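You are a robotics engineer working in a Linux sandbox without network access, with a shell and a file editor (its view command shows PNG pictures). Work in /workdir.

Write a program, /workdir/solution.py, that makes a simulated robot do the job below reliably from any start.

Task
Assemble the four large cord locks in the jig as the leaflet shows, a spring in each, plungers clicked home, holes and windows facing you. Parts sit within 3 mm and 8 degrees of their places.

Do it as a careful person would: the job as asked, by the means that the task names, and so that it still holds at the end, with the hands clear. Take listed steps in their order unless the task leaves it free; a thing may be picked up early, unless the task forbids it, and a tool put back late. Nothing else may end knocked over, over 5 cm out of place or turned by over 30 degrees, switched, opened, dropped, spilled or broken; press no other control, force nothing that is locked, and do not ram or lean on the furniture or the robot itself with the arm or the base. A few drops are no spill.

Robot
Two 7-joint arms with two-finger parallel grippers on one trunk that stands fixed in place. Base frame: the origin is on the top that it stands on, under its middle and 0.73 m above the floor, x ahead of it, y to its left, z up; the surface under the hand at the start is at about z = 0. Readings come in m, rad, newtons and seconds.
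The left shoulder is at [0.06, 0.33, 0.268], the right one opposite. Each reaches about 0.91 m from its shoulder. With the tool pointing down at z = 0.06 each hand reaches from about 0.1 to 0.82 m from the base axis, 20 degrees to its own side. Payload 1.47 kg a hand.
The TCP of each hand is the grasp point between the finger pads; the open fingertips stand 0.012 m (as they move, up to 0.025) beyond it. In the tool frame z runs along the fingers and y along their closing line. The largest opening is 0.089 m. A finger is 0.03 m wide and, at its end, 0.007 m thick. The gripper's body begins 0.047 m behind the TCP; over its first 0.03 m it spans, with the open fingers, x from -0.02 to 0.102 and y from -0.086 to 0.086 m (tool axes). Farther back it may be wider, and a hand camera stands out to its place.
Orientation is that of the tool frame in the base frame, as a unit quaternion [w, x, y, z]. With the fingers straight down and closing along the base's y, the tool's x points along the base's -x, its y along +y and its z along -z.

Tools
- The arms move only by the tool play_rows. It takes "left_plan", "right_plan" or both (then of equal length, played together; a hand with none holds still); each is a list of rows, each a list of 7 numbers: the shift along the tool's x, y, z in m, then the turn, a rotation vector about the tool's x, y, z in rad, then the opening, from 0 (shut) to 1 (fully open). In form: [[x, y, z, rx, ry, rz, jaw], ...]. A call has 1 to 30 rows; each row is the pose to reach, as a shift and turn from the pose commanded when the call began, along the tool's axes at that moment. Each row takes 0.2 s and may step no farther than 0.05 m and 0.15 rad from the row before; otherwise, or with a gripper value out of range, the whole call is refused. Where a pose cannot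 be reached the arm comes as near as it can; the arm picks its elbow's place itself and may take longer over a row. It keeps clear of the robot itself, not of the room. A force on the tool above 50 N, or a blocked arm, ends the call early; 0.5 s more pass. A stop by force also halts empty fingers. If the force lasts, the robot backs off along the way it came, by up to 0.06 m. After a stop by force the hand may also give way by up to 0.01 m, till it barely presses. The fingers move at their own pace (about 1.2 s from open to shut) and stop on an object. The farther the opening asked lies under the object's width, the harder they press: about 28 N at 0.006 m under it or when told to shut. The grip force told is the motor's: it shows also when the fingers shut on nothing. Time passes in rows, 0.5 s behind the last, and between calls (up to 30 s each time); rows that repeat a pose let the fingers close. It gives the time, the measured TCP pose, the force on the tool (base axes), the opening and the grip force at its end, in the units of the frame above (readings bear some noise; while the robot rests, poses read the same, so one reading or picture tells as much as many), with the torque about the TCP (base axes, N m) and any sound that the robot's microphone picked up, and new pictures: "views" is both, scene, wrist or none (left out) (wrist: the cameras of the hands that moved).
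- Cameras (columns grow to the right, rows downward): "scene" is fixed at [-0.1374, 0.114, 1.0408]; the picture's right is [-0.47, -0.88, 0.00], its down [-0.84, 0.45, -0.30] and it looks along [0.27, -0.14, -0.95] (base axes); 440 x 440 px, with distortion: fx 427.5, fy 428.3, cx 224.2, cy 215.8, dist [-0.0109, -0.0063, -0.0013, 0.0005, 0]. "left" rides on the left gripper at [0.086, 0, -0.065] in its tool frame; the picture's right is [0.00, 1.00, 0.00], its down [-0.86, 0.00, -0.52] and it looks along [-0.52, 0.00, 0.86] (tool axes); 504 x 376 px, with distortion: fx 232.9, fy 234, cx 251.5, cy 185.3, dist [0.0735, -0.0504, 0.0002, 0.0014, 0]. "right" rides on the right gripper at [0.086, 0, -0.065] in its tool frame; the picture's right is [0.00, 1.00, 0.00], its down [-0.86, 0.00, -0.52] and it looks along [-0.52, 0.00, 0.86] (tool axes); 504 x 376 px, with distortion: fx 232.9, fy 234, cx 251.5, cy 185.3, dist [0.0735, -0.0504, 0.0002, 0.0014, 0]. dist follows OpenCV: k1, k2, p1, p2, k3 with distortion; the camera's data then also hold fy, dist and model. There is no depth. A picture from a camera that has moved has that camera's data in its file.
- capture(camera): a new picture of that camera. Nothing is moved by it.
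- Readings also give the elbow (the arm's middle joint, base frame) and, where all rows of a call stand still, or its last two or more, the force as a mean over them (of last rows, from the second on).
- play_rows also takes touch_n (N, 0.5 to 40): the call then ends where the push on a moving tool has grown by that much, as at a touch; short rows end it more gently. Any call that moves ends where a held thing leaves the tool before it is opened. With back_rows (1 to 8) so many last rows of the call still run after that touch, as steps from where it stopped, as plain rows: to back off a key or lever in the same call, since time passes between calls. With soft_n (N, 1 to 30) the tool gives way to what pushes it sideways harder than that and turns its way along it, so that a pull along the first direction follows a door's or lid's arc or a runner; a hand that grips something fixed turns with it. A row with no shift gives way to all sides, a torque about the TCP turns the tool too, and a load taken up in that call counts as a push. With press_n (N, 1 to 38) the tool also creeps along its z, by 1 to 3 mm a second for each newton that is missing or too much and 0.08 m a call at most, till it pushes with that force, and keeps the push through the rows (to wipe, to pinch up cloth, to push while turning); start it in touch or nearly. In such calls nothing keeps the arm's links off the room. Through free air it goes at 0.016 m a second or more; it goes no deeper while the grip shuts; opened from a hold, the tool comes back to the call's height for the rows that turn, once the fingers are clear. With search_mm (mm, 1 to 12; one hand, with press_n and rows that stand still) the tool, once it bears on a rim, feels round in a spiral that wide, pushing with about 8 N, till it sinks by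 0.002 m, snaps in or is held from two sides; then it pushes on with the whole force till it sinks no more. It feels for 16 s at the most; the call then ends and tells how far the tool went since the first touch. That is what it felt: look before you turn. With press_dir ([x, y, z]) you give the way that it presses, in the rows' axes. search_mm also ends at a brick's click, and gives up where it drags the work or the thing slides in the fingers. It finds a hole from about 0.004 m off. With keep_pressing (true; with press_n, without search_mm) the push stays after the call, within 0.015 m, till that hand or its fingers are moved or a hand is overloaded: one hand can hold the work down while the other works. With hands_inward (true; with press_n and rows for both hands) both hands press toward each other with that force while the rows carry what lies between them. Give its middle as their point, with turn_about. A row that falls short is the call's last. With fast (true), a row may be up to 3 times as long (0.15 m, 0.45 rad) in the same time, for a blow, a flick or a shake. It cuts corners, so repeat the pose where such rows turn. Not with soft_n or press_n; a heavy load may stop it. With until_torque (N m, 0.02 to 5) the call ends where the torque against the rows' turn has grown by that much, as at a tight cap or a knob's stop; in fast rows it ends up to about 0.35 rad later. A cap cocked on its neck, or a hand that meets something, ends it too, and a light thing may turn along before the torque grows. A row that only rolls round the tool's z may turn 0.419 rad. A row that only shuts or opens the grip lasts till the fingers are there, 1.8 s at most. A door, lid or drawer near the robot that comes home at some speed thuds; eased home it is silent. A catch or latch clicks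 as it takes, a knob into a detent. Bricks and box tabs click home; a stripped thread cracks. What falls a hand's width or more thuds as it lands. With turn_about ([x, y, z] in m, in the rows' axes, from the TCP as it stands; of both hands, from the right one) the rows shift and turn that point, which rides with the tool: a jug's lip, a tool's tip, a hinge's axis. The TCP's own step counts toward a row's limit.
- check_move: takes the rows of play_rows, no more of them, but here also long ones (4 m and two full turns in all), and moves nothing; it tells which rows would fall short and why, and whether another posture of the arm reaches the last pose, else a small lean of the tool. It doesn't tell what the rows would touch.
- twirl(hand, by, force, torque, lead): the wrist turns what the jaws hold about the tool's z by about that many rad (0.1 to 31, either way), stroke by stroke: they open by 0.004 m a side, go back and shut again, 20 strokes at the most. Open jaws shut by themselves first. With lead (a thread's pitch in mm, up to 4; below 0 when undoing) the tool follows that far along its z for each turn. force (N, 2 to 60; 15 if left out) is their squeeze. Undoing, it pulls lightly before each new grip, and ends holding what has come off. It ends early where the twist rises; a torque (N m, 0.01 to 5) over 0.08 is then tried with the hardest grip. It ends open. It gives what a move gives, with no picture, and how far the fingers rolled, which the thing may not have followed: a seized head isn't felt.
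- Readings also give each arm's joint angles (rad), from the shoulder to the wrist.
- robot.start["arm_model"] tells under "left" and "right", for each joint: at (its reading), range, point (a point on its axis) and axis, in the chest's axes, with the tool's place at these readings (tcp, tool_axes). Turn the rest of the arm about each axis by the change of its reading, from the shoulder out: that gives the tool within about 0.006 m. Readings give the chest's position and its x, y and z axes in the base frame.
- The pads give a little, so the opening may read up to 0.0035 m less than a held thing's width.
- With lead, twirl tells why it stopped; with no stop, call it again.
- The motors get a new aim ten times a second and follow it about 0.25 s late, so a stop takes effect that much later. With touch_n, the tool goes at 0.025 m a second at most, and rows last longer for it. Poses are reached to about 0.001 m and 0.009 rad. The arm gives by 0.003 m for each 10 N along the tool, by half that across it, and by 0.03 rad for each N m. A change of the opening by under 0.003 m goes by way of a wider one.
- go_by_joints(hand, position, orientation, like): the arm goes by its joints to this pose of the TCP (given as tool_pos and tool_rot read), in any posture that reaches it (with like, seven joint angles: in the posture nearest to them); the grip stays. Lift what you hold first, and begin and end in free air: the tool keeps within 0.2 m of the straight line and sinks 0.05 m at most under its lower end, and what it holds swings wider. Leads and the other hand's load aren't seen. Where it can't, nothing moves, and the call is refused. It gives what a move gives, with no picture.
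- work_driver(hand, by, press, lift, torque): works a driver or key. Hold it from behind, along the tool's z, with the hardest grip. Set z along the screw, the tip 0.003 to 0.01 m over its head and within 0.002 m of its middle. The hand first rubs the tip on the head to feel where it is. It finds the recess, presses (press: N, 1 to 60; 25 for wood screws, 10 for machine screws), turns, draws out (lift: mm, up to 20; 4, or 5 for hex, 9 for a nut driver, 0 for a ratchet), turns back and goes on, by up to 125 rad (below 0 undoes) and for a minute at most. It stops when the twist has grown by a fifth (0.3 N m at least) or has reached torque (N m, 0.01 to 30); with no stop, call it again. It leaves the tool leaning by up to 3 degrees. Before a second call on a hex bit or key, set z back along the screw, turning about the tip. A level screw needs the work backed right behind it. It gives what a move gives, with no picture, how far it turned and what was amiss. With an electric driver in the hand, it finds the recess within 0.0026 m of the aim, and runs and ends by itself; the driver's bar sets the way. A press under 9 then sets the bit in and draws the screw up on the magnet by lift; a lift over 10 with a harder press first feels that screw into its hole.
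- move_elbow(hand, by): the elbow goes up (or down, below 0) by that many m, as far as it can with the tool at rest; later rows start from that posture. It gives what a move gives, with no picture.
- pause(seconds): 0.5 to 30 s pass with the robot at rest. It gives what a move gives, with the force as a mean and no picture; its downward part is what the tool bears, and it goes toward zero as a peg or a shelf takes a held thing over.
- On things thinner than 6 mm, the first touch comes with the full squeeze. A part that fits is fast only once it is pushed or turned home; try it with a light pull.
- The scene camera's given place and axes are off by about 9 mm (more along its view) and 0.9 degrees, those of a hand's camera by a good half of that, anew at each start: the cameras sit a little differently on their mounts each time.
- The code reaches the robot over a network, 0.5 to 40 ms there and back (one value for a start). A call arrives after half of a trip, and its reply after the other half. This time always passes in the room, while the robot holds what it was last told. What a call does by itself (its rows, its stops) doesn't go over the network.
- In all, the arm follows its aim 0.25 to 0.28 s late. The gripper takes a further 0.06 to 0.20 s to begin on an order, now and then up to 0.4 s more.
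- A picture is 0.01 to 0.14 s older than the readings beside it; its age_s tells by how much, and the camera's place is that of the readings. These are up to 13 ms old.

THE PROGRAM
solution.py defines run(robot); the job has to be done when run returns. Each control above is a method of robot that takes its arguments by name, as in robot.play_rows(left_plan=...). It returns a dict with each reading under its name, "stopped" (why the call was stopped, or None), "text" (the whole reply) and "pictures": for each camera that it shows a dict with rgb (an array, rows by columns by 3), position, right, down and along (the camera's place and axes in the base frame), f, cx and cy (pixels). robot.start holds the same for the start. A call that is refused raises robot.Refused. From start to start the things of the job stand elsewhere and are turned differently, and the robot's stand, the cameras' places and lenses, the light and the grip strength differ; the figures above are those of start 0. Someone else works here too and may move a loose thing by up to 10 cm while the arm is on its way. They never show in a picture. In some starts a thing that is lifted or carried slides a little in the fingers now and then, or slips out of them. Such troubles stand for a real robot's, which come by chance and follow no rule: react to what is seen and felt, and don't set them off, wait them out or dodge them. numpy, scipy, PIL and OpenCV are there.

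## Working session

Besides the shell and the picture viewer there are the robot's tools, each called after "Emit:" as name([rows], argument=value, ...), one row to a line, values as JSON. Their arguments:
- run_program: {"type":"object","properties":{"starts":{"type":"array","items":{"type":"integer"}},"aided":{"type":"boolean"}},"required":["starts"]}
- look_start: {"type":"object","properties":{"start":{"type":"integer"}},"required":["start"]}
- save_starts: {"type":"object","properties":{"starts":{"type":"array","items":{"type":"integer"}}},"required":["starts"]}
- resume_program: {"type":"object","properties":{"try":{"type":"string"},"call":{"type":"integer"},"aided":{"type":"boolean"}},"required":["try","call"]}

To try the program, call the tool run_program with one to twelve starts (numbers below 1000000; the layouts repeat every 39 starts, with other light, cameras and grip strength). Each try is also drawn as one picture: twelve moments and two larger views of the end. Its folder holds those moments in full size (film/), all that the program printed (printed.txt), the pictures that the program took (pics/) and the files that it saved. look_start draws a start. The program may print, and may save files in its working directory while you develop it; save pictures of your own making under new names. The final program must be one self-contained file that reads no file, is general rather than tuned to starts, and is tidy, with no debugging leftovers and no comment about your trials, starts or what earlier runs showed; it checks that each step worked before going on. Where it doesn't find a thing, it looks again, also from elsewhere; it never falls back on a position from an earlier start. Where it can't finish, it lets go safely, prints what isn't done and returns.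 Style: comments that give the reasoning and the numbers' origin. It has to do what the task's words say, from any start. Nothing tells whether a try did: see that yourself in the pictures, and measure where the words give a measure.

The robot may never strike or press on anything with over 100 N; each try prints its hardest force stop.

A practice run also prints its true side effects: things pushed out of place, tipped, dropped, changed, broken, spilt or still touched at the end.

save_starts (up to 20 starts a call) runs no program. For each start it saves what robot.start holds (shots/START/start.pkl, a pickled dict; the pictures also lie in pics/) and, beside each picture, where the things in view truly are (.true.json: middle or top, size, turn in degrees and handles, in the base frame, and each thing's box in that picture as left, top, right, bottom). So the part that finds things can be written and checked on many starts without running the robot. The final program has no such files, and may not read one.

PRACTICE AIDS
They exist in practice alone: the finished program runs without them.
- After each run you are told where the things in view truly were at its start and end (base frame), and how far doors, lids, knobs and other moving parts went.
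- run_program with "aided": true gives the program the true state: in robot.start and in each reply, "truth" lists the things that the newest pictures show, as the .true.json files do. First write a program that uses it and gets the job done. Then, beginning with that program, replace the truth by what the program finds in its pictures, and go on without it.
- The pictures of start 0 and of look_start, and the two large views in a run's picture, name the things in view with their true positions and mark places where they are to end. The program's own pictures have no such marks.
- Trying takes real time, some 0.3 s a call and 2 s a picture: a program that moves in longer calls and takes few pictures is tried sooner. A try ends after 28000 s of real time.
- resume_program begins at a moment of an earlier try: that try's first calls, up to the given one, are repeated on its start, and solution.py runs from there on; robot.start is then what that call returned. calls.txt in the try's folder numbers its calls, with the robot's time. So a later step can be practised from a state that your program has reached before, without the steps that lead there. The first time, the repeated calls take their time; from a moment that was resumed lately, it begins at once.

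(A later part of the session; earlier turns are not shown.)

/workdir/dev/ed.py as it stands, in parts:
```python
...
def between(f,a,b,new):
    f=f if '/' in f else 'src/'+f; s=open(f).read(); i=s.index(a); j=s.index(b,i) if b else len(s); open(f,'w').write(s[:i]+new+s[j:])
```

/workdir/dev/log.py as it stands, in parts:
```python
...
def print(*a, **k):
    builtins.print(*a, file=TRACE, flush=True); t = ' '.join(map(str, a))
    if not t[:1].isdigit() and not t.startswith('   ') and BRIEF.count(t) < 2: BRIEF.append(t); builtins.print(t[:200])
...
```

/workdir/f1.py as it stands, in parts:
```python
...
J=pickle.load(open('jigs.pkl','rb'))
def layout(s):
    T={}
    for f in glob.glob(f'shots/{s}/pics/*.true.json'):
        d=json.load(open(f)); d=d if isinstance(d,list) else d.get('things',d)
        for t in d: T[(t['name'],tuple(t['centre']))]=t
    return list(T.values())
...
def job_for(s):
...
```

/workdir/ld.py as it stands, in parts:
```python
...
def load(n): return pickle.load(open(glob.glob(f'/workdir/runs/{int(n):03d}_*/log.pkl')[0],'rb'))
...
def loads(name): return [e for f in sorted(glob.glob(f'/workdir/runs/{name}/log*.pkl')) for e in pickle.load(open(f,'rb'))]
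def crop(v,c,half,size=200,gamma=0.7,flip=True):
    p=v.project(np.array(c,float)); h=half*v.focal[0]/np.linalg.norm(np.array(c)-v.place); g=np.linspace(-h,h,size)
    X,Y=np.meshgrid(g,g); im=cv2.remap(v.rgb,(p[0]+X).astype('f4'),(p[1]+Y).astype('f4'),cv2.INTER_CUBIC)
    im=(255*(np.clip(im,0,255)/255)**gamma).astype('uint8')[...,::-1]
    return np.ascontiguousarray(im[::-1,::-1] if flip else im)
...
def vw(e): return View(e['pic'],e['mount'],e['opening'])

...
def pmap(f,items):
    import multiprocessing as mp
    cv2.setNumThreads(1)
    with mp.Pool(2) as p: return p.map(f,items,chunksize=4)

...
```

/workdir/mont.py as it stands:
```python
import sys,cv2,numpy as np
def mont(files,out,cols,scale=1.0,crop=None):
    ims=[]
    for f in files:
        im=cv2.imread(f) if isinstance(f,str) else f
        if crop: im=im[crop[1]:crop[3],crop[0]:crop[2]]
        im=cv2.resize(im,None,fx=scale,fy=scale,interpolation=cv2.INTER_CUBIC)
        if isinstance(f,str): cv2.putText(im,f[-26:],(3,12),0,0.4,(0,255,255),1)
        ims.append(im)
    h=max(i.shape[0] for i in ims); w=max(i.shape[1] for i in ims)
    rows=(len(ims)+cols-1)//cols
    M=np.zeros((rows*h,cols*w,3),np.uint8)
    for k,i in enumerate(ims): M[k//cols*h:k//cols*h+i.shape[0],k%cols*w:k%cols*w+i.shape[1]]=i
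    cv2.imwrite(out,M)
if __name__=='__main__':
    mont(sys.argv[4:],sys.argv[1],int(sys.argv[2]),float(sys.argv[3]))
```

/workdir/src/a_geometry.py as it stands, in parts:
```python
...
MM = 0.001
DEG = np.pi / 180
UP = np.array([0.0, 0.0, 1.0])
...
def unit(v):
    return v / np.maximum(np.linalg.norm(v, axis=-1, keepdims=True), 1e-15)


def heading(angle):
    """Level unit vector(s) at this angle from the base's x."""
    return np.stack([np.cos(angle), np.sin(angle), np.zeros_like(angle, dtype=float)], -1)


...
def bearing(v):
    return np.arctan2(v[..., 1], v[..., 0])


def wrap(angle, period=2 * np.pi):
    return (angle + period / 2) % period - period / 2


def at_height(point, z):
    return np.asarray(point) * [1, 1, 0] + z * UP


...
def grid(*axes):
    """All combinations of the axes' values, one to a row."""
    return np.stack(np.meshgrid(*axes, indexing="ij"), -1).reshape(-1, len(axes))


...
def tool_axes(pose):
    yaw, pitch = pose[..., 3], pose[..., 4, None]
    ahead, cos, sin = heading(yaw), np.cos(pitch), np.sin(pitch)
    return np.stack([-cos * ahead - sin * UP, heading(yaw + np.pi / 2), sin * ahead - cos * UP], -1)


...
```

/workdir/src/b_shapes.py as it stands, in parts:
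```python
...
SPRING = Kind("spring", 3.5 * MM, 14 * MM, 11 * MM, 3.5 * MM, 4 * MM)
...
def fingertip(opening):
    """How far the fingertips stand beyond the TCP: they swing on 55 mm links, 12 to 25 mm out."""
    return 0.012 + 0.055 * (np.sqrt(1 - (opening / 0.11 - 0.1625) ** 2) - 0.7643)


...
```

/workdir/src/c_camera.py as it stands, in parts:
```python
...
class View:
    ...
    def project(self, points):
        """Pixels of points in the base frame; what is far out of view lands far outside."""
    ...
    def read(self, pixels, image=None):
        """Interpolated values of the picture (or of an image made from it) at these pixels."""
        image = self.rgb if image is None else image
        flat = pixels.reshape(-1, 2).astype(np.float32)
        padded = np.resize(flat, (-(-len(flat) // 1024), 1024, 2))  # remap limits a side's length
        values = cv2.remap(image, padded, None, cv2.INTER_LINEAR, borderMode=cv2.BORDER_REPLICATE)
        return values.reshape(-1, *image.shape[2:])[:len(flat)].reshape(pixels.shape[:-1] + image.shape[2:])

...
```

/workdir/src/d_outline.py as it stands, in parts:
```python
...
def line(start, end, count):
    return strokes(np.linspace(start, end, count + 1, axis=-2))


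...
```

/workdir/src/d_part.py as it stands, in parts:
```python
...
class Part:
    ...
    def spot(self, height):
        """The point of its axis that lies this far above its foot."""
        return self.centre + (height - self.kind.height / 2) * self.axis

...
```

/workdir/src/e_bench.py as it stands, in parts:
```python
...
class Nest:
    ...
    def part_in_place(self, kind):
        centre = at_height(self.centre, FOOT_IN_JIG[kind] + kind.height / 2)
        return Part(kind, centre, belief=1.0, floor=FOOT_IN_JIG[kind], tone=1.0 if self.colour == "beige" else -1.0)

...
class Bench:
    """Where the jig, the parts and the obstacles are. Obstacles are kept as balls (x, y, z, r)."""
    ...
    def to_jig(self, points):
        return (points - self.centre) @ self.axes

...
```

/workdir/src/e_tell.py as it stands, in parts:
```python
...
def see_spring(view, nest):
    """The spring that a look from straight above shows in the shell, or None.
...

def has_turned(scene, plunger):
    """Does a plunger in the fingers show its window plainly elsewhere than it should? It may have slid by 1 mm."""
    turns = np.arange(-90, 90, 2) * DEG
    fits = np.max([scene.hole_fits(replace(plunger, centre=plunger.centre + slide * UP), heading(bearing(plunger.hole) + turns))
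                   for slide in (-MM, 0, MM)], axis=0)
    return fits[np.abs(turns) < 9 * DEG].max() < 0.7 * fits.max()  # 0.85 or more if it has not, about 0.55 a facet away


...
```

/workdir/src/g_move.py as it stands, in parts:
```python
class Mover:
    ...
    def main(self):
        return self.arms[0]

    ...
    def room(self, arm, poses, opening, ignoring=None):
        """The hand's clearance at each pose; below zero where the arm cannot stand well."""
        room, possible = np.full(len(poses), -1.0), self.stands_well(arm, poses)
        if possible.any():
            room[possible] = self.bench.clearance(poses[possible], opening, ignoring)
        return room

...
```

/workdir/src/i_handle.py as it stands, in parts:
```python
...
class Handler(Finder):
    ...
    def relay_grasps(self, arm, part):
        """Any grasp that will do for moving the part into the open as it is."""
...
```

```bash
cd /workdir; cat ld.py; cat src/c_camera.py | sed -n 1,80p; cat src/d_part.py
```

```text
import os
os.environ['OMP_NUM_THREADS']=os.environ['OPENBLAS_NUM_THREADS']='1'
import glob,pickle,sys,time
exec(''.join(open(f).read() for f in sorted(glob.glob('/workdir/src/*.py'))))
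from mont import mont
np.set_printoptions(suppress=True,precision=4,linewidth=200)
def load(n): return pickle.load(open(glob.glob(f'/workdir/runs/{int(n):03d}_*/log.pkl')[0],'rb'))
def locks(pic): return [t for t in pic['truth'] if 'lock ' in t['name'] and 'leaflet' not in t['name']]
def loads(name): return [e for f in sorted(glob.glob(f'/workdir/runs/{name}/log*.pkl')) for e in pickle.load(open(f,'rb'))]
def crop(v,c,half,size=200,gamma=0.7,flip=True):
    p=v.project(np.array(c,float)); h=half*v.focal[0]/np.linalg.norm(np.array(c)-v.place); g=np.linspace(-h,h,size)
    X,Y=np.meshgrid(g,g); im=cv2.remap(v.rgb,(p[0]+X).astype('f4'),(p[1]+Y).astype('f4'),cv2.INTER_CUBIC)
    im=(255*(np.clip(im,0,255)/255)**gamma).astype('uint8')[...,::-1]
    return np.ascontiguousarray(im[::-1,::-1] if flip else im)
def label(im,t): cv2.putText(im,str(t),(2,12),0,0.42,(0,0,255),1); return im
RUNS=['010_start47','010_start61','011_start41','011_start43','011_start54','011_start55','011_start60','011_start62']
def true_part(e,kind,c,tol=0.015):
    T=[t for t in locks(e['pic']) if kind in t['name'] and level_distance(t['centre'],c)<tol]
    return T[0] if T else None
import os
CAL=pickle.load(open('/workdir/cal.pkl','rb')) if os.path.exists('/workdir/cal.pkl') else {}
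def entries(runs=None):
    for r in runs or RUNS:
        L=loads(r); main=L[0]['cam']
        for i,e in enumerate(L):
            if e['cam']==main:
                if r in CAL: e['mount'],e['jig']=CAL[r][0],CAL[r][1:]
                else: last=[x for x in L if x['cam']==main][-1]; e['mount'],e['jig']=last['mount'],last['jig']
                yield r,i,e
def vw(e): return View(e['pic'],e['mount'],e['opening'])

K={'shell':SHELL,'spring':SPRING,'plunger':PLUNGER}
def bn(e):
    b=Bench(*e['jig'])
    for n in b.nests:
        if any(level_distance(t['centre'],n.centre)<0.01 for t in locks(e['pic'])): n.parts={1:1}
    return b
def pmap(f,items):
    import multiprocessing as mp
    cv2.setNumThreads(1)
    with mp.Pool(2) as p: return p.map(f,items,chunksize=4)

def mk(d): return d and Part(K[d['kind']],d['centre'],d['axis'],d['hole'],d['belief'],tone=1 if d['colour']=='beige' else -1)
def ents(pat):
    for f in sorted(glob.glob(f'/workdir/runs/{pat}/')):
        r=f.split('/')[-2]; L=loads(r)
        for i,e in enumerate(L):
            last=[x for x in L if x['cam']==e['cam']][-1]
            if last['mount'] is None: continue
            e['mount'],e['jig']=last['mount'],L[-1]['jig']; yield r,i,e


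# ---------------------------------------------------------------- pictures

# The hand camera's nominal mount in the tool frame (robot description).
MOUNT_PLACE = np.array([0.086, 0.0, -0.065])
MOUNT_AXES = turn([0, -np.arctan2(0.5167, 0.8562), 0]) @ turn([0, 0, np.pi / 2])


def edge_field(image, blur, floor):
    """Edges as vectors. The angle is twice the normal's, so that dark-to-light and light-to-dark are
    alike; the length peaks near 1 on any edge whose slope a pixel is well above `floor`."""
    smooth = cv2.GaussianBlur(image, (0, 0), blur).reshape(*image.shape[:2], -1)
    down, right = np.gradient(smooth, axis=(0, 1))
    field = np.stack([(right ** 2 - down ** 2).mean(-1), (2 * right * down).mean(-1)], -1)
    slope = np.sqrt(np.hypot(field[..., 0], field[..., 1])) + 1e-9
    crest = cv2.dilate(slope, np.ones((2 * int(blur + 1) + 1,) * 2))
    return field / (slope * np.hypot(crest, floor))[..., None]


class View:
    """A picture together with its camera's pose.

    `mount` is the camera's mounting error: a shift and a rotation vector in its own axes.
    """

    def __init__(self, picture, mount=None, opening=0.0):
        self.rgb = np.asarray(picture["rgb"], np.float32)
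        self.logs = np.log(self.rgb + 10)  # contrast in shade counts like contrast in light; 10 tames the grain
        self.height, self.width = self.rgb.shape[:2]
        self.focal = np.array([picture["f"], picture.get("fy", picture["f"])])
        self.centre = np.array([picture["cx"], picture["cy"]])
        self.distortion = np.array(picture.get("dist", np.zeros(5)), float)
        self.told_place = np.array(picture["position"], float)
        self.told_axes = Rotation.from_matrix(
            np.column_stack([picture["right"], picture["down"], picture["along"]])).as_matrix()
        # For a hand camera: the tool's pose at the picture, and the fingers' opening.
        self.tool_axes = self.told_axes @ MOUNT_AXES.T
        self.tool_place = self.told_place - self.tool_axes @ MOUNT_PLACE
        self.opening = opening
        self.fields = {}
        self.set_mount(np.zeros(6) if mount is None else mount)

    def set_mount(self, mount):
        self.place = self.told_place + self.told_axes @ mount[:3]
        self.axes = self.told_axes @ turn(mount[3:6])

    def from_tool(self, points):
        return self.tool_place + points @ self.tool_axes.T

    def to_tool(self, points):
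        return (points - self.tool_place) @ self.tool_axes

    def project(self, points):
        """Pixels of points in the base frame; what is far out of view lands far outside."""
        local = (points - self.place) @ self.axes
        xy = local[..., :2] / np.maximum(local[..., 2:], 1e-4)
        x, y = xy[..., 0], xy[..., 1]
        r2 = np.minimum(x * x + y * y, 2.0)  # the lens polynomial folds back beyond the corners
        k1, k2, p1, p2, k3 = self.distortion
        gain = 1 + r2 * (k1 + r2 * (k2 + r2 * k3))
        bent = np.stack([x * gain + 2 * p1 * x * y + p2 * (r2 + 2 * x * x),
                         y * gain + 2 * p2 * x * y + p1 * (r2 + 2 * y * y)], -1)
        return np.clip(bent * self.focal + self.centre, -1e4, 1e4)

    def rays(self, pixels):
        """Directions in which these pixels look, to within a few pixels: the lens is taken as ideal."""
        flat = (pixels - self.centre) / self.focal
        return np.concatenate([flat, np.ones_like(flat[..., :1])], -1) @ self.axes.T

    def in_frame(self, pixels, margin=1):
        return ((pixels >= margin) & (pixels <= [self.width - 1 - margin, self.height - 1 - margin])).all(-1)

    def read(self, pixels, image=None):
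        """Interpolated values of the picture (or of an image made from it) at these pixels."""
        image = self.rgb if image is None else image
        flat = pixels.reshape(-1, 2).astype(np.float32)
        padded = np.resize(flat, (-(-len(flat) // 1024), 1024, 2))  # remap limits a side's length
        values = cv2.remap(image, padded, None, cv2.INTER_LINEAR, borderMode=cv2.BORDER_REPLICATE)
        return values.reshape(-1, *image.shape[2:])[:len(flat)].reshape(pixels.shape[:-1] + image.shape[2:])


# ---------------------------------------------------------------- the parts' shapes

CERTAIN = 50.0  # the belief in a part that has been seen from close by, or handled


@dataclass(eq=False)
class Part:
    kind: Kind
    centre: np.ndarray
    axis: np.ndarray = field(default_factory=UP.copy)  # from its foot to its top
    hole: np.ndarray | None = None                      # along the cord hole or window, either way
    belief: float = 0.0                                 # log-odds that it is really there
    floor: float = 0.0                                  # the height of what it rests on
    tone: float = 0.0                                   # above 0 for beige, below for black

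    @classmethod
    def resting(cls, kind, axis=UP, floor=0.0):
        """A part of this kind at the height at which it rests with its axis this way."""
        along, across = abs(axis[2]), np.hypot(*axis[:2])
        height = along * kind.height / 2 + across * (SHELL_FLAT if kind is SHELL else kind.radius)
        if kind is SHELL and along < kind.height / 2 / kind.radius:
            height = kind.radius
        return cls(kind, (floor + height) * UP, axis, floor=floor)

    def __str__(self):
        return f"{self.colour} {self.kind.name}"

    @property
    def colour(self):
        return "steel" if self.kind is SPRING else "beige" if self.tone > 0 else "black"

    @property
    def ground(self):
        """The height of the surface round it."""
        return JIG_TOP if self.floor == NEST_FLOOR else self.floor

    @property
    def tilt(self):
        return angle_between(self.axis, UP)

    @property
    def upright(self):
        return self.tilt < 15 * DEG

    @property
    def lying(self):
        return abs(self.axis[2]) < 0.5

    def overlaps(self, other):
        return level_distance(self.centre, other.centre) < max(self.kind.radius, other.kind.radius, 7 * MM) + 3 * MM

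    def agrees_with(self, other):
        return (str(self) == str(other) and level_distance(self.centre, other.centre) < 4 * MM
                and angle_between(self.axis, other.axis * (np.sign(self.axis @ other.axis) if self.kind is SPRING else 1)) < 35 * DEG)

    def moved(self, place, axes):
        """This part, given in a frame with that origin and those axes, in the outer frame."""
        return replace(self, centre=place + axes @ self.centre, axis=axes @ self.axis,
                       hole=None if self.hole is None else axes @ self.hole)

    def spot(self, height):
        """The point of its axis that lies this far above its foot."""
        return self.centre + (height - self.kind.height / 2) * self.axis

    def balls(self):
        radius, height = self.kind.radius, self.kind.height
        heights = [height / 2] if self.kind is SHELL else np.linspace(radius / 2, height - radius / 2, 4)
        return np.array([[*self.spot(h), radius] for h in heights])

    def silhouette(self, camera, grown=0.0):
        """Its outline as seen from `camera`. The centre may be an array of many."""
        sight = unit(camera - self.centre)
        side = unit(np.cross(self.axis, sight) + 1e-9)
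        radius, half = self.kind.radius - 0.15 * MM + grown, self.kind.height / 2
        if self.kind is SHELL:  # a ball with two flats
            sine = radius / np.linalg.norm(camera - self.centre, axis=-1, keepdims=True)
            rim = arc(sine * sight, side, np.cross(sight, side), 32)
            rise = unit(rim) @ self.axis[:, None]
            kept = np.clip(rise, -half / radius, half / radius)
            ball = kept * self.axis + np.sqrt(1 - kept ** 2) * unit(unit(rim) - rise * self.axis)
            return self.centre[..., None, None, :] + radius * ball
        foot, top = self.spot(-grown), self.spot(2 * half + grown - (self.kind is PLUNGER) * MM)  # its cap is domed
        side, near = radius * side, radius * np.cross(side, self.axis) * np.sign(sight @ self.axis[:, None] + 1e-9)
        return np.concatenate([arc(top, side, -near, 8, np.pi), arc(foot, side, near, 8, np.pi),
                               line(foot + side, top + side, 6), line(foot - side, top - side, 6)], -3)

    def mouth(self):
        """The inner edge of the chamfer round a shell's bore."""
        side = 7.2 * MM * unit(np.cross(self.axis, [1, 2, 3]))
        return arc(self.spot(20.7 * MM), side, np.cross(self.axis, side), 20)

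    def hole_edges(self, holes):
        """The edge of the cord hole or window at the end of each of these directions, and its outward normals."""
        sideways, up, _ = heading(np.linspace(0, 2 * np.pi, 25)).T
        if self.kind is SHELL:  # round, 3.2 mm above the ball's centre
            sideways, up = 4.2 * sideways, 3.2 + 4.2 * up
            out = np.sqrt(13.9 ** 2 - sideways ** 2 - up ** 2)
        else:  # square above and rounded below, in a flat
            sideways, up = np.clip(5 * sideways, -4.15, 4.15), np.clip(5 * up - 2.2, -6.8, 2.1)
            out = np.minimum(5.8, np.sqrt(6.85 ** 2 - sideways ** 2))
        frames = np.stack([holes, np.cross(self.axis, holes), np.broadcast_to(self.axis, holes.shape)], -2)
        edges = strokes(np.c_[out, sideways, up] @ frames) * MM
        normals = edges.mean(-2) if self.kind is SHELL else edges.mean(-2) - (edges.mean(-2) @ self.axis)[..., None] * self.axis
        return self.centre + edges, unit(normals)
```

View /workdir/v/a.png

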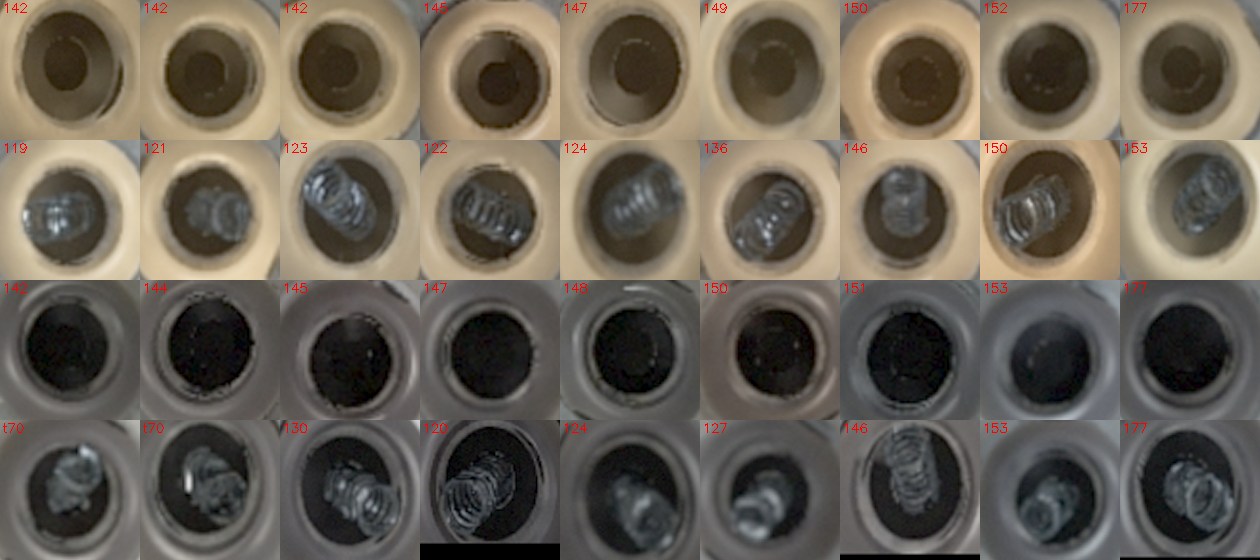

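```bash
cd /workdir; cat > n13.py <<'E'
from ld import *
R=pickle.load(open('bores.pkl','rb'))
def f(x):
    r,i,e,cls,t=x
    view=vw(e); nest=Bench(*e['jig']).nests[e['nest']-1]
    spring = nest.part_in_place(SPRING)
    shifts, ways = np.arange(-3, 3.1, 0.25) * MM, heading(np.arange(24) * 15 * DEG)
    middles = nest.centre + grid(shifts, shifts, [spring.spot(SPRING.height)[2]])
    def steel(points, discount=0.3):
        return view.read(view.project(points), view.logs) @ [-discount, 0, 1] / (1 - discount)
    def level(percentile, *radii):
        rings = middles[:, None] + np.concatenate([radius * MM * ways for radius in radii])
        return np.percentile(steel(rings, 0.7 if nest.colour == "beige" else 0.3), percentile, axis=1)
    ring = level(25, 3) - np.maximum(level(75, 0.6, 1.2), level(85, 4.8, 5.4))
    m1 = middles[np.argmax(level(30, 7.9) - level(40, 6.5))]
    def lev0(percentile, *radii):
        rings = middles[:, None] + np.concatenate([radius * MM * ways for radius in radii])
        return np.percentile(steel(rings, 0.0), percentile, axis=1)
    m2 = middles[np.argmax(lev0(30, 7.9) - lev0(40, 6.5))]
    disc = grid(*[np.arange(-6, 6.1, 0.25) * MM] * 2, [0.0])
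    rr=np.linalg.norm(disc, axis=1); disc = disc[rr < 6 * MM]; rr=rr[rr<6*MM]
    o=[ring.max()]
    for m in (m1,m2):
      for d in (0.3,0.7):
        v=steel(m+disc,d); o.append(np.median(v[rr<3*MM])-np.percentile(v,15))
    v=steel(m2+disc,0.7 if nest.colour=='beige' else .3); bar=disc[v>np.percentile(v,15)+0.43]
    err=wrap(bearing(np.linalg.eigh(bar.T @ bar)[1][:, -1])/DEG-t['yaw'],180) if cls=='leans' else 0
    v=steel(m1+disc,.3); bar=disc[v>np.percentile(v,15)+0.43]
    err0=wrap(bearing(np.linalg.eigh(bar.T @ bar)[1][:, -1])/DEG-t['yaw'],180) if cls=='leans' else 0
    return cls,nest.colour,o+[abs(err),abs(err0)]
O=pmap(f,R)
for c in ('empty','leans','up'):
  for col in ('beige','black'):
    A=np.array([o for a,b,o in O if a==c and b==col]); print(c,col,len(A)); print(np.percentile(A,[0,10,50,90,100],axis=0).round(2).T)
E
python n13.py
```

```text
empty beige 30
[[-1.   -0.96 -0.66 -0.32 -0.11]
 [ 0.    0.03  0.05  0.09  0.23]
 [ 0.02  0.08  0.16  0.21  0.35]
 [ 0.01  0.03  0.05  0.09  0.23]
 [ 0.04  0.08  0.15  0.21  0.35]
 [ 0.    0.    0.    0.    0.  ]
 [ 0.    0.    0.    0.    0.  ]]
empty black 24
[[-0.53 -0.4  -0.2  -0.11 -0.04]
 [ 0.06  0.08  0.1   0.18  0.25]
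 [ 0.1   0.12  0.16  0.21  0.32]
 [ 0.06  0.08  0.1   0.18  0.25]
 [ 0.1   0.12  0.16  0.21  0.34]
 [ 0.    0.    0.    0.    0.  ]
 [ 0.    0.    0.    0.    0.  ]]
leans beige 42
[[-1.03 -0.73 -0.25 -0.04  0.16]
 [ 0.51  0.63  0.9   1.12  1.26]
 [ 1.12  1.34  1.68  2.    2.28]
 [ 0.51  0.63  0.91  1.1   1.29]
 [ 1.11  1.37  1.7   1.99  2.31]
 [ 2.6   4.59 41.11 75.77 79.58]
 [ 3.32  6.13 36.45 77.35 86.44]]
leans black 39
[[-0.78 -0.6  -0.23  0.01  0.06]
 [ 0.53  0.77  1.02  1.18  1.31]
 [ 0.74  1.01  1.26  1.45  1.54]
 [ 0.49  0.77  1.02  1.18  1.31]
 [ 0.7   1.    1.25  1.45  1.54]
 [19.58 33.15 56.62 83.75 89.65]
 [19.15 28.98 61.48 85.17 89.65]]
up beige 94
[[0.4  0.8  1.12 1.44 1.59]
 [0.1  0.18 0.33 0.48 0.66]
 [0.31 0.53 0.75 0.95 1.24]
 [0.11 0.18 0.35 0.48 0.66]
 [0.35 0.53 0.77 0.99 1.24]
 [0.   0.   0.   0.   0.  ]
 [0.   0.   0.   0.   0.  ]]
up black 90
[[0.42 0.63 0.78 1.01 1.2 ]
 [0.09 0.17 0.32 0.48 0.65]
 [0.23 0.32 0.51 0.71 0.82]
 [0.11 0.15 0.32 0.48 0.65]
 [0.23 0.33 0.51 0.7  0.87]
 [0.   0.   0.   0.   0.  ]
 [0.   0.   0.   0.   0.  ]]
```

```bash
cd /workdir; mkdir -p old/c8; cp src/*.py old/c8/; cat > /tmp/e1.py <<'E'
import sys; sys.path.insert(0,'dev')
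from ed import *
between('e_tell.py','    def steel(points, discount=0.3):','def has_turned','''    def steel(points, discount=0.7):
        """Lightness, with red discounted: steel is bluer than the shade in a bore, above all in a beige one."""
        return view.read(view.project(points), view.logs) @ [-discount, 0, 1] / (1 - discount)

    def level(percentile, *radii):
        rings = middles[:, None] + np.concatenate([radius * MM * ways for radius in radii])
        return np.percentile(steel(rings, 0.7 if nest.colour == "beige" else 0.3), percentile, axis=1)

    ring = level(25, 3) - np.maximum(level(75, 0.6, 1.2), level(85, 4.8, 5.4))
    if ring.max() > 0.28:  # 0.4 or more for one that stands, else under 0.17
        return replace(spring, centre=at_height(middles[np.argmax(ring)], spring.centre[2]))
    middle = middles[np.argmax(level(30, 7.9) - level(40, 6.5))]
    disc = grid(*[np.arange(-6, 6.1, 0.25) * MM] * 2, [0.0])
    disc = disc[np.linalg.norm(disc, axis=1) < 6 * MM]
    lightness = steel(middle + disc)
    lightness -= np.percentile(lightness, 15)
    if np.median(lightness[np.linalg.norm(disc, axis=1) < 3 * MM]) < 0.55:  # 0.74 or more across a bar, under 0.36 if empty
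        return None
    bar = disc[lightness > 0.55]
    return replace(spring, axis=unit(UP + np.linalg.eigh(bar.T @ bar)[1][:, -1]))


''')
E
cat dev/ed.py; python /tmp/e1.py; sed -n 1,40p src/e_tell.py; cat > n14.py <<'E'
from ld import *
R=pickle.load(open('bores.pkl','rb'))
def f(x):
    r,i,e,cls,t=x
    nest=Bench(*e['jig']).nests[e['nest']-1]; s=see_spring(vw(e),nest)
    return cls,'empty' if s is None else 'up' if s.upright else 'leans',s
O=pmap(f,R)
import collections; print(collections.Counter((a,b) for a,b,_ in O))
L=[(x,o[2]) for x,o in zip(R,O) if o[0]=='leans']; ims=[]
for x,s in L[::2][:36]:
    v=vw(x[2]); c=at_height(Bench(*x[2]['jig']).nests[x[2]['nest']-1].centre,.031)
    im=crop(v,c,.012,120,.55,flip=False); d=unit(v.project(c+0.005*at_height(s.axis,0))-v.project(c))
    cv2.line(im,tuple((60-55*d).astype(int)),tuple((60+55*d).astype(int)),(0,0,255),1); ims.append(im)
cv2.imwrite('v/a.png',np.vstack([np.hstack(ims[k:k+9]) for k in range(0,36,9)]))
E
python n14.py
```

```text
def sub(f,a,b):
    f=f if '/' in f else 'src/'+f; s=open(f).read(); assert s.count(a)==1,(f,a,s.count(a)); open(f,'w').write(s.replace(a,b))
def between(f,a,b,new):
    f=f if '/' in f else 'src/'+f; s=open(f).read(); i=s.index(a); j=s.index(b,i) if b else len(s); open(f,'w').write(s[:i]+new+s[j:])


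# ---------------------------------------------------------------- seeing what is in and over a nest

def see_spring(view, nest):
    """The spring that a look from straight above shows in the shell, or None.

    One that stands is a light ring with the dark bore inside and all round it; one that leans is a bar.
    """
    spring = nest.part_in_place(SPRING)
    shifts, ways = np.arange(-3, 3.1, 0.25) * MM, heading(np.arange(24) * 15 * DEG)
    middles = nest.centre + grid(shifts, shifts, [spring.spot(SPRING.height)[2]])

    def steel(points, discount=0.7):
        """Lightness, with red discounted: steel is bluer than the shade in a bore, above all in a beige one."""
        return view.read(view.project(points), view.logs) @ [-discount, 0, 1] / (1 - discount)

    def level(percentile, *radii):
        rings = middles[:, None] + np.concatenate([radius * MM * ways for radius in radii])
        return np.percentile(steel(rings, 0.7 if nest.colour == "beige" else 0.3), percentile, axis=1)

    ring = level(25, 3) - np.maximum(level(75, 0.6, 1.2), level(85, 4.8, 5.4))
    if ring.max() > 0.28:  # 0.4 or more for one that stands, else under 0.17
        return replace(spring, centre=at_height(middles[np.argmax(ring)], spring.centre[2]))
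    middle = middles[np.argmax(level(30, 7.9) - level(40, 6.5))]
    disc = grid(*[np.arange(-6, 6.1, 0.25) * MM] * 2, [0.0])
    disc = disc[np.linalg.norm(disc, axis=1) < 6 * MM]
    lightness = steel(middle + disc)
    lightness -= np.percentile(lightness, 15)
    if np.median(lightness[np.linalg.norm(disc, axis=1) < 3 * MM]) < 0.55:  # 0.74 or more across a bar, under 0.36 if empty
        return None
    bar = disc[lightness > 0.55]
    return replace(spring, axis=unit(UP + np.linalg.eigh(bar.T @ bar)[1][:, -1]))


def has_turned(scene, plunger):
    """Does a plunger in the fingers show its window plainly elsewhere than it should? It may have slid by 1 mm."""
    turns = np.arange(-90, 90, 2) * DEG
    fits = np.max([scene.hole_fits(replace(plunger, centre=plunger.centre + slide * UP), heading(bearing(plunger.hole) + turns))
                   for slide in (-MM, 0, MM)], axis=0)
Counter({('up', 'up'): 184, ('leans', 'leans'): 81, ('empty', 'empty'): 54})
```

View /workdir/v/a.png

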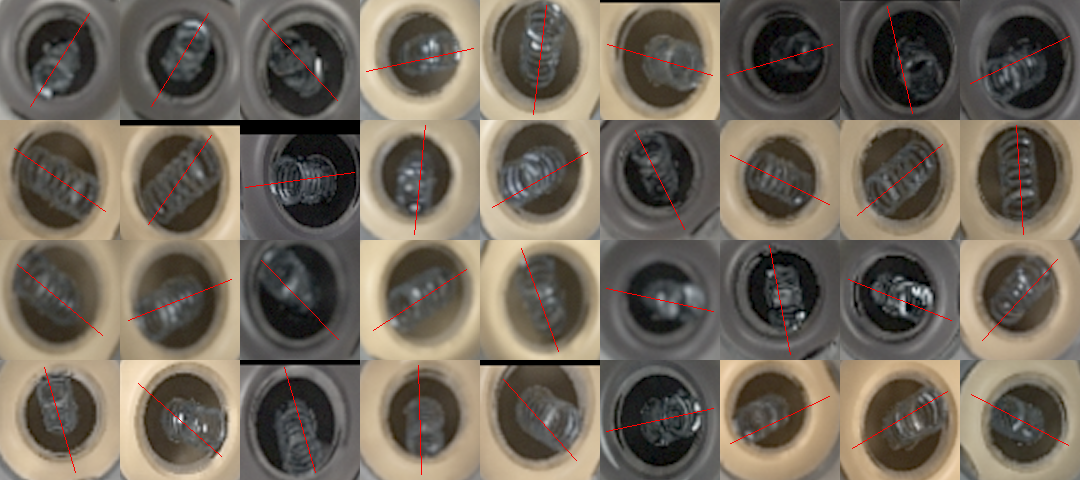

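```bash
cd /workdir; cat runs/030_start142/printed.txt | head -40; cat f1.py; cat ev.py; cat dev/x_say.py dev/log.py
```

```text
EMPTY SHELL 2 taken for leaning
Setback: the fingers got no proper hold of the steel spring.
Setback: the steel spring slipped out of the fingers.
SPRING 4 None []
SPRING 4 None []
The spring in shell 4 leans; rocking the shell.
Setback: there is no spring in nest 4.
Setback: no steel spring is to be seen.
Not done: the spring of lock 4, the plunger of lock 4.
# offline feasibility: for each layout and part, what kind of grasp is there?
from ld import *
import json
J=pickle.load(open('jigs.pkl','rb'))
def layout(s):
    T={}
    for f in glob.glob(f'shots/{s}/pics/*.true.json'):
        d=json.load(open(f)); d=d if isinstance(d,list) else d.get('things',d)
        for t in d: T[(t['name'],tuple(t['centre']))]=t
    return list(T.values())
class R: pass
def job_for(s):
    r=R(); r.start=pickle.load(open(f'shots/{s}/start.pkl','rb')); j=Job(r); T=layout(s); c,y=J[s][:2]
    y=round(y/(45*DEG))*45*DEG
    for t in T:
        if t['name']=='spring block': c=at_height(t['centre'],0)-0.095*heading(y)
    j.bench=Bench(c,y); j.arms.sort(key=lambda a:level_distance(a.base,c)); j.cells=np.zeros((0,3)); j.unseen=np.zeros(0)
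    for t in locks({'truth':T}):
        k=K[t['name'].split()[-1]]; j.bench.add(Part(k,np.array(t['centre']),hole=None if k is SPRING else heading((t['yaw']+90)*DEG),belief=50))
    return j
def work(s):
    j=job_for(s); o=[]; t=time.time()
    nest=min(j.bench.nests,key=lambda n:level_distance(n.centre,j.main.base))
    for p in list(j.bench.parts):
        g=j.jig_grasps(p,nest).poses
        if len(g): o.append(f"{g[0,4]/DEG:.0f}"); continue
        o.append(p.kind.name[:2]+('R' if len(j.relay_grasps(j.main,p).poses) else 'O' if len(j.relay_grasps(j.arms[1],p).poses) else 'XXX'))
    sp=j.free_spots(); a=j.main
    spot,yaw=grid(np.arange(len(sp)),np.arange(36)*10*DEG).T; P=poses_holding(sp[spot.astype(int)]+0.008*UP,np.array([-.016,0,.022]),yaw,FLATTEST_PITCH); P=raised(P,.007,.0005)
    P=P[j.stands_well(a,P)&(j.bench.beyond_area(P[:,:3]-0.13*tool_axes(P)[...,2])<-.03)]; n=(j.room(a,P[:1000],.015)>.006).sum()
    return f"{s}: {' '.join(o)} spots {len(sp)} flat {n}/{len(P)} {time.time()-t:.0f}s"
if __name__=='__main__': print('\n'.join(pmap(work,range(39))))
# compact event list of a trace
import sys,re
L=open(f'runs/{sys.argv[1]}/trace.txt').read().splitlines(); a,b=(int(x) for x in sys.argv[2:4]) if len(sys.argv)>3 else (0,9999); n=0; o=[]
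for l in L:
    m=re.match(r'(\d+) \[(\d+)\+([\d.]+)\] (\S*) (.*)',l)
    if m: n=int(m[1])
    if not a<=n<=b: continue
    if m:
        k=m[4].split('/'); p=re.search(r' ([lr]) \d+ \[([^]]*)\] \[([^]]*)\]',m[5]); pp=p and p[1]+','.join(f'{float(x):.0f}' for x in (p[2]+' '+p[3]).split())
        if 'can_follow' in k: o.append('X')
        elif 'raise_elbow' in k: o.append('')
        elif 'unwind' in k: o.append('U')
        elif 'park' in k: o.append('P')
        elif k[-1]=='look_somewhere_new': o.append('s'+p[1])
        elif k[-1]=='go_close': o.append('c')
        elif k[-1]=='set_jaw' and 'grip' in k: o.append(f"{n}:GRIP({pp} {re.search(r' o (\S+) g (\S+)',m[5])[0]})")
        elif k[-1]=='set_jaw': o.append(f"{n}:{'DOWN' if 'set_down' in k else k[0].upper()}({pp})\n")
        if 'heard' in m[5]: o.append(re.search(r"'heard': '[^']*'",m[5])[0][9:])
    elif l.startswith(('Setback','The ')): o.append(f'{n}:'+l+'\n')
    elif ' add ' in l: o.append('NO' if 'NOT' in l else re.sub(r'(\w\w)\w+ (\w\w)\w+ \[ *(\S+) +(\S+).*?\] (b\S+).*',r'\1\2(\3,\4)\5',l.split('seen ')[1].split(' ->')[0])+('T' if 'axis' in l.split('->')[1] else ''))
t=re.sub(' +',' ',' '.join(o))
for w in ('sl','sr','c NO','X'): t=re.sub(r'(?:%s ){3,}'%w,lambda m:f'{w}*{m[0].count(w)} ',t)
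print(t)

_see_spring = see_spring
def see_spring(view, nest):
    s = _see_spring(view, nest); t = [t['tilt'] for t in lock_truth(view.picture) if 'spring' in t['name'] and level_distance(t['centre'], nest.centre) < 0.012]
    print('SPRING' if not (s and (not t or s.upright == (t[0] % 177 < 4))) else '      spring', nest.number, s and ('upright' if s.upright else 'leans'), t); return s
_see_plunger = see_plunger
def see_plunger(scene, nest):
    s = _see_plunger(scene, nest); print('      plunger', nest.number, s and round(s.centre[2] * 1000 - 36.5, 2)); return s
LIMIT = 3300


# ================= development shim: logging =================
import pickle, sys, time, traceback
np.set_printoptions(suppress=True, precision=4, linewidth=200)
_view_init = View.__init__
def _vi(self, picture, *a, **k):
    _view_init(self, picture, *a, **k); self.picture = picture
View.__init__ = _vi
import builtins
TRACE = open('trace.txt', 'w'); BRIEF = []
def print(*a, **k):
    builtins.print(*a, file=TRACE, flush=True); t = ' '.join(map(str, a))
    if not t[:1].isdigit() and not t.startswith('   ') and BRIEF.count(t) < 2: BRIEF.append(t); builtins.print(t[:200])
LOG = []; POSES = []; LIMIT = globals().get('LIMIT', 1800); NOTE = {}
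def _stack():
    f = sys._getframe(2); names = []; loc = {}
    while f is not None and f.f_code.co_name != 'run':
        n = f.f_code.co_name
        if n not in ('follow', 'call', '<genexpr>', '<listcomp>', 'assemble', 'travel', 'move', 'play'): names.append(n)
        for k in ('part', 'nest', 'arm'):
            if k in f.f_locals and k not in loc: loc[k] = f.f_locals[k]
        f = f.f_back
    return names[::-1], loc
def lock_truth(reply):
    return [t for t in reply.get('truth', []) if 'lock ' in t['name'] and 'leaflet' not in t['name']]
def _pack(p): return p and dict(kind=p.kind.name, colour=p.colour, centre=p.centre.copy(), axis=p.axis.copy(), hole=None if p.hole is None else p.hole.copy(), belief=p.belief)
def _say(p): return f"{p} {(p.centre*1000).round(1)} b{p.belief:.1f}" + ('' if p.hole is None else f" y{wrap(bearing(p.hole)-np.pi/2,np.pi)/DEG:.1f}") + ('' if p.upright else f" axis{p.axis.round(2)}")
class Spy:
    def __init__(s, robot):
        s.r = robot; s.start = robot.start; s.Refused = robot.Refused; s.n = 0; s.t0 = time.time(); s.job = None
        for c, p in s.start['pictures'].items(): p['truth'] = s.start.get('truth', [])
    def __getattr__(s, name):
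        def call(*a, **kw):
            if time.time() - s.t0 > LIMIT: raise SystemExit
            t = time.time(); rep = getattr(s.r, name)(*a, **kw); s.n += 1
            names, loc = _stack(); side = 'left' if 'left_plan' in kw else 'right'
            head = f"{s.n} [{t-s.t0:.0f}+{time.time()-t:.1f}] {'/'.join(names)}"
            if name == 'check_move':
                if 'every row is in reach' not in rep: print(head, side, 'REFUSED', [v[v.find('('):][:110] for k, v in rep.items() if 'short' in k])
                return rep
            extra = {k: (v[:90] if isinstance(v, str) else v) for k, v in rep.items() if v and (k in ('stopped', 'heard') or 'short' in k)}
            if name == 'play_rows':
                R = Rotation.from_quat(np.roll(rep[side + '_tool_rot'], -1)).as_matrix(); p = pose_of(rep[side + '_tool_pos'], R)
                POSES.append((side, p, rep[side + '_joint angles'], rep[side + '_elbow']))
                print(head, f"t{rep['t']:.0f}", side[0], len(kw[side + '_plan']), (p[:3] * 1000).round(1), (wrap(p[3:]) / DEG).round(1), 'o', rep[side + '_opening'], 'g', rep[side + '_grip_force'], 'F', rep[side + '_wrist_force'], extra or '')
                if not rep['stopped'] and s.job and 'touch_n' not in kw and ('short' in rep['text'] or 'could not' in rep['text']): print('     TEXT', rep['text'][:300].replace('\n', ' '))
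            else: print(head, name, extra or '', [rep.get(k + '_elbow') for k in ('left', 'right')], rep.get('text', '')[:100].replace('\n', ' '))
            for c, p in rep.get('pictures', {}).items():
                p['truth'] = rep.get('truth', [])
                arm = next((a for a in s.job.arms if a.side == c), None); b = s.job.bench
                part = loc.get('part'); held = arm and arm.held; nest = loc.get('nest')
                LOG.append(dict(n=s.n, tag='/'.join(names), cam=c, pic=p, opening=rep.get(c + '_opening', 0), mount=arm and arm.mount, jig=b and (b.centre, b.yaw),
                                part=_pack(part), nest=nest and nest.number, held=_pack(held), note=dict(NOTE),
                                nests=b and [{k.name: _pack(q) for k, q in n.parts.items()} for n in b.nests]))
                if arm:
                    v = View(p); near = [t for t in lock_truth(rep) if level_distance(t['centre'], v.tool_place) < 0.02 or (part and level_distance(t['centre'], part.centre) < 0.02 and not held)
                                         or (nest and not part and level_distance(t['centre'], nest.centre) < 0.02)]
                    print('     #%d' % (len(LOG) - 1), '; '.join(f"{t['name'].split()[-1]} {t['centre']} y{wrap(t['yaw'],180):.0f} t{t['tilt']}" + (f" tool{(v.to_tool(np.array(t['centre']))*1000).round(1)}" if held else '') for t in near), f'held{(held.centre*1000).round(1)}' if held else '')
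            return rep
        return call
def _after(cls, name, say):
    f = getattr(cls, name)
    def call(self, *a, **k):
        r = f(self, *a, **k); print('      ', name, say(self, r, *a)); return r
    setattr(cls, name, call)
_after(Study, 'add', lambda s, r, *a: (f"seen {_say(s.looks[-1].seen)} -> {_say(s.part)} hs{s.hole_score:.2f} es{s.end_score:.2f}" if r else 'NOT SEEN'))
_after(Finder, 'update_map', lambda s, r, *a: ' '.join(f"{(p.colour or 's')[:2]}{p.kind.name[:2]}{p.belief:.0f}" for p in s.bench.parts))
_Job_init = Mover.__init__
def _ji(self, robot, *a):
    robot.job = self; _Job_init(self, robot, *a)
Mover.__init__ = _ji
_run = run
def run(robot):
    try: _run(Spy(robot))
    except SystemExit: print('WATCHDOG')
    except Exception: traceback.print_exc(file=sys.stdout); raise
    finally:
        for i in range(0, len(LOG), 50): pickle.dump(LOG[i:i + 50], open(f'log_{i // 50:02d}.pkl', 'wb'))
        pickle.dump(POSES, open('poses.pkl', 'wb'))
```

```bash
cd /workdir; python ev.py 030_start142 | tail -32 | cut -c1-900; cat > f2.py <<'E'
from f1 import *
j=job_for(25); b=j.bench
print(b.centre,b.yaw/DEG,j.main.side)
for p in b.parts:
    loc=b.to_jig(p.centre)
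    if p.kind is SPRING and abs(loc[0])<0.05 and abs(loc[1])<0.13:
        print(p.centre,loc)
        for a in j.arms:
            g=j.relay_grasps(a,p).poses; print(a.side,len(g))
            for q in g[:10]:
                l=(p.spot(0.011)-q[:3])@tool_axes(q)
                print((q[:3]*1000).round(1),(q[3:]/DEG).round(),'local',(l*1000).round(1),'tip',round(fingertip(0.007)*1000,1),'room',(j.room(a,q[None],0.015,p)*1000).round(1),(j.room(a,q[None],0.007,p)*1000).round(1))
E
python f2.py
```

```text
P c blsh(213.7,431.7)b12.3 sl*15 58:GRIP(l217,431,32,180,15 o 0.0269 g 10.2) 63:DOWN(l228,598,32,150,15)
 c blsh(225.,597.6)b13.9 blsh(224.5,598.5)b17.2 70:GRIP(l226,599,32,-89,-0 o 0.0265 g 11.1) 75:DO(l265,495,50,-180,0)
 c blsh(262.7,494.8)b9.7 X c c blsh(265.7,494.8)b13.2 c besh(317.9,539.7)b7.0 c besh(316.1,539.5)b6.6 besh(315.2,540.3)b10.2 94:GRIP(l317,541,32,-143,0 o 0.0269 g 11.2) 99:DO(l264,445,49,-179,0)
 c besh(262.4,445.7)b8.2 c blsh(125.3,713.8)b8.0 c blsh(124.3,711.8)b9.5 blsh(125.5,711.4)b17.2 112:GRIP(l124,709,32,-140,0 o 0.027 g 11.3) 117:DO(l269,395,50,0,0)
 c blsh(263.9,394.9)b15.3 c besh(288.6,641.3)b6.9 c besh(285.9,641.)b6.2 besh(287.,641.6)b11.7 133:GRIP(l288,645,32,-104,6 o 0.0274 g 10.9) 138:DO(l267,345,51,-179,6)
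 c besh(262.,345.1)b6.4 c stsp(320.3,362.6)b5.2 c stsp(320.6,363.5)b6.8 stsp(320.4,363.5)b3.0 153:GRIP(l321,364,32,-170,-0 o 0.007 g 6.1) 157:DO(l264,495,76,180,0)
 c c stsp(231.4,314.1)b7.1 c c stsp(230.5,312.5)b3.0 stsp(233.3,313.6)b0.8 174:GRIP(l228,286,30,80,33 o 0.0046 g 0.0) 175:GRIP(l228,285,30,80,33 o 0.0156 g 0.0) 175:Setback: the fingers got no proper hold of the steel spring.
 c stsp(231.7,315.)b3.2 c stsp(224.1,321.)b3.1 stsp(231.9,313.)b2.1 186:GRIP(l228,309,36,30,-20 o 0.0066 g 23.2) 187:Setback: the steel spring slipped out of the fingers.
 sl*8 c c stsp(190.6,553.6)b11.8 c stsp(191.,554.2)b9.1 U U stsp(190.1,554.1)b7.8 226:GRIP(l192,554,33,-0,0 o 0.0069 g 8.9) 231:DO(l265,445,77,-180,-0)
 c stsp(289.4,233.4)b7.3 c stsp(289.,232.6)b8.1 stsp(289.8,233.1)b6.9 243:GRIP(l292,233,33,-150,0 o 0.0061 g 5.4) 248:DO(l267,394,77,-180,-0)
 262:The spring in shell 4 leans; rocking the shell.
 c c besh(262.5,345.)b8.5 besh(262.7,343.2)b6.7 269:GRIP(l265,347,51,-116,6 o 0.0268 g 11.1) 282:DO(l267,348,51,-119,6)
 c besh(262.6,345.7)b7.5 296:Setback: there is no spring in nest 4.
 c NO sl*8 c stsp(232.5,315.3)b9.7T c NO c blpl(280.2,307.4)b-2.8T c NO c NO c blpl(138.2,543.9)b11.0 c bepl(231.4,180.9)b8.9 c bepl(283.,108.7)b10.0 c blpl(336.4,315.3)b11.0 c NO c c NO c c NO*3 c stsp(284.,306.5)b-2.8T c NO c c NO sl*12 c NO*3 sl sl c NO sl*13 U U sl*12 c stsp(232.6,316.5)b7.5 c c NO sl c NO sl*19 c c NO c c NO P P X*3 sr sr P P c c NO c blpl(336.4,312.2)b12.3 P sr sr P P c bepl(230.9,178.7)b10.2 c bepl(282.6,108.9)b9.6 c c blpl(138.1,543.2)b12.6 c NO c NO X*3 c NO c NO X c c NO c c stsp(232.6,316.)b7.5T c NO sl*17 c NO sl*21 X sl X sl X sl*4 c c NO c NO c c NO c c NO c c NO P sr sr X sr X*3 sr X*3 sr X X P P c blpl(337.4,315.7)b13.0 c c NO c bepl(282.3,106.6)b9.0 c bepl(230.6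,178.6)b11.6 c blpl(138.6,541.7)b14.9 c NO X c NO c NO 737:Setback: no steel spring is to be seen.
 c blpl(338.6,315.3)b11.1 c blpl(336.2,315.6)b9.8 c c blpl(336.2,312.2)b13.5 c blpl(337.9,312.)b11.8 blpl(337.1,313.7)b7.9 751:GRIP(l339,315,37,-78,-0 o 0.0142 g 11.1) 'snap' 759:DO(l266,495,64,-167,-0)
 c bepl(230.7,178.8)b10.4 c bepl(231.7,180.8)b7.9 c c bepl(232.6,179.5)b5.8 c c bepl(232.6,179.)b8.3 bepl(231.6,178.7)b6.8 778:GRIP(l232,178,36,167,0 o 0.0138 g 11.9) 'snap' 785:DO(l264,444,64,-169,0)
 c blpl(138.3,542.3)b14.7 c blpl(139.6,541.6)b16.0 c c blpl(139.4,543.3)b13.6 c c blpl(139.5,543.3)b12.0 blpl(139.2,542.7)b13.7 805:GRIP(l140,542,37,-132,0 o 0.0141 g 11.4) 'snap' 812:DO(l263,395,64,168,0)
 P
[0.2934 0.4117 0.    ] 0.0 left
```

```bash
cd /workdir; cat > /tmp/q.py <<'E'
import sys; sys.path.insert(0,'/workdir')
from f1 import *
for s in (25,103): 
    print(s,J.get(s) if isinstance(J,dict) else J[s])
    print([(t['name'],t['centre'][:2]) for t in layout(s) if 'spring' in t['name']])
L=loads('030_start142'); print(L[-1]['jig'])
print({(t['name'],tuple(t['centre'][:2])) for e in L[:20] for t in e['pic']['truth'] if 'spring' in t['name']})
E
python /tmp/q.py
```

```text
25 (array([0.2934, 0.4117, 0.    ]), np.float64(0.03490658503988664))
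[('lock spring', [0.191, 0.554])]Traceback (most recent call last):
  File "/tmp/q.py", line 4, in <module>
    print(s,J.get(s) if isinstance(J,dict) else J[s])
                                                ~^^^
IndexError: list index out of range
```

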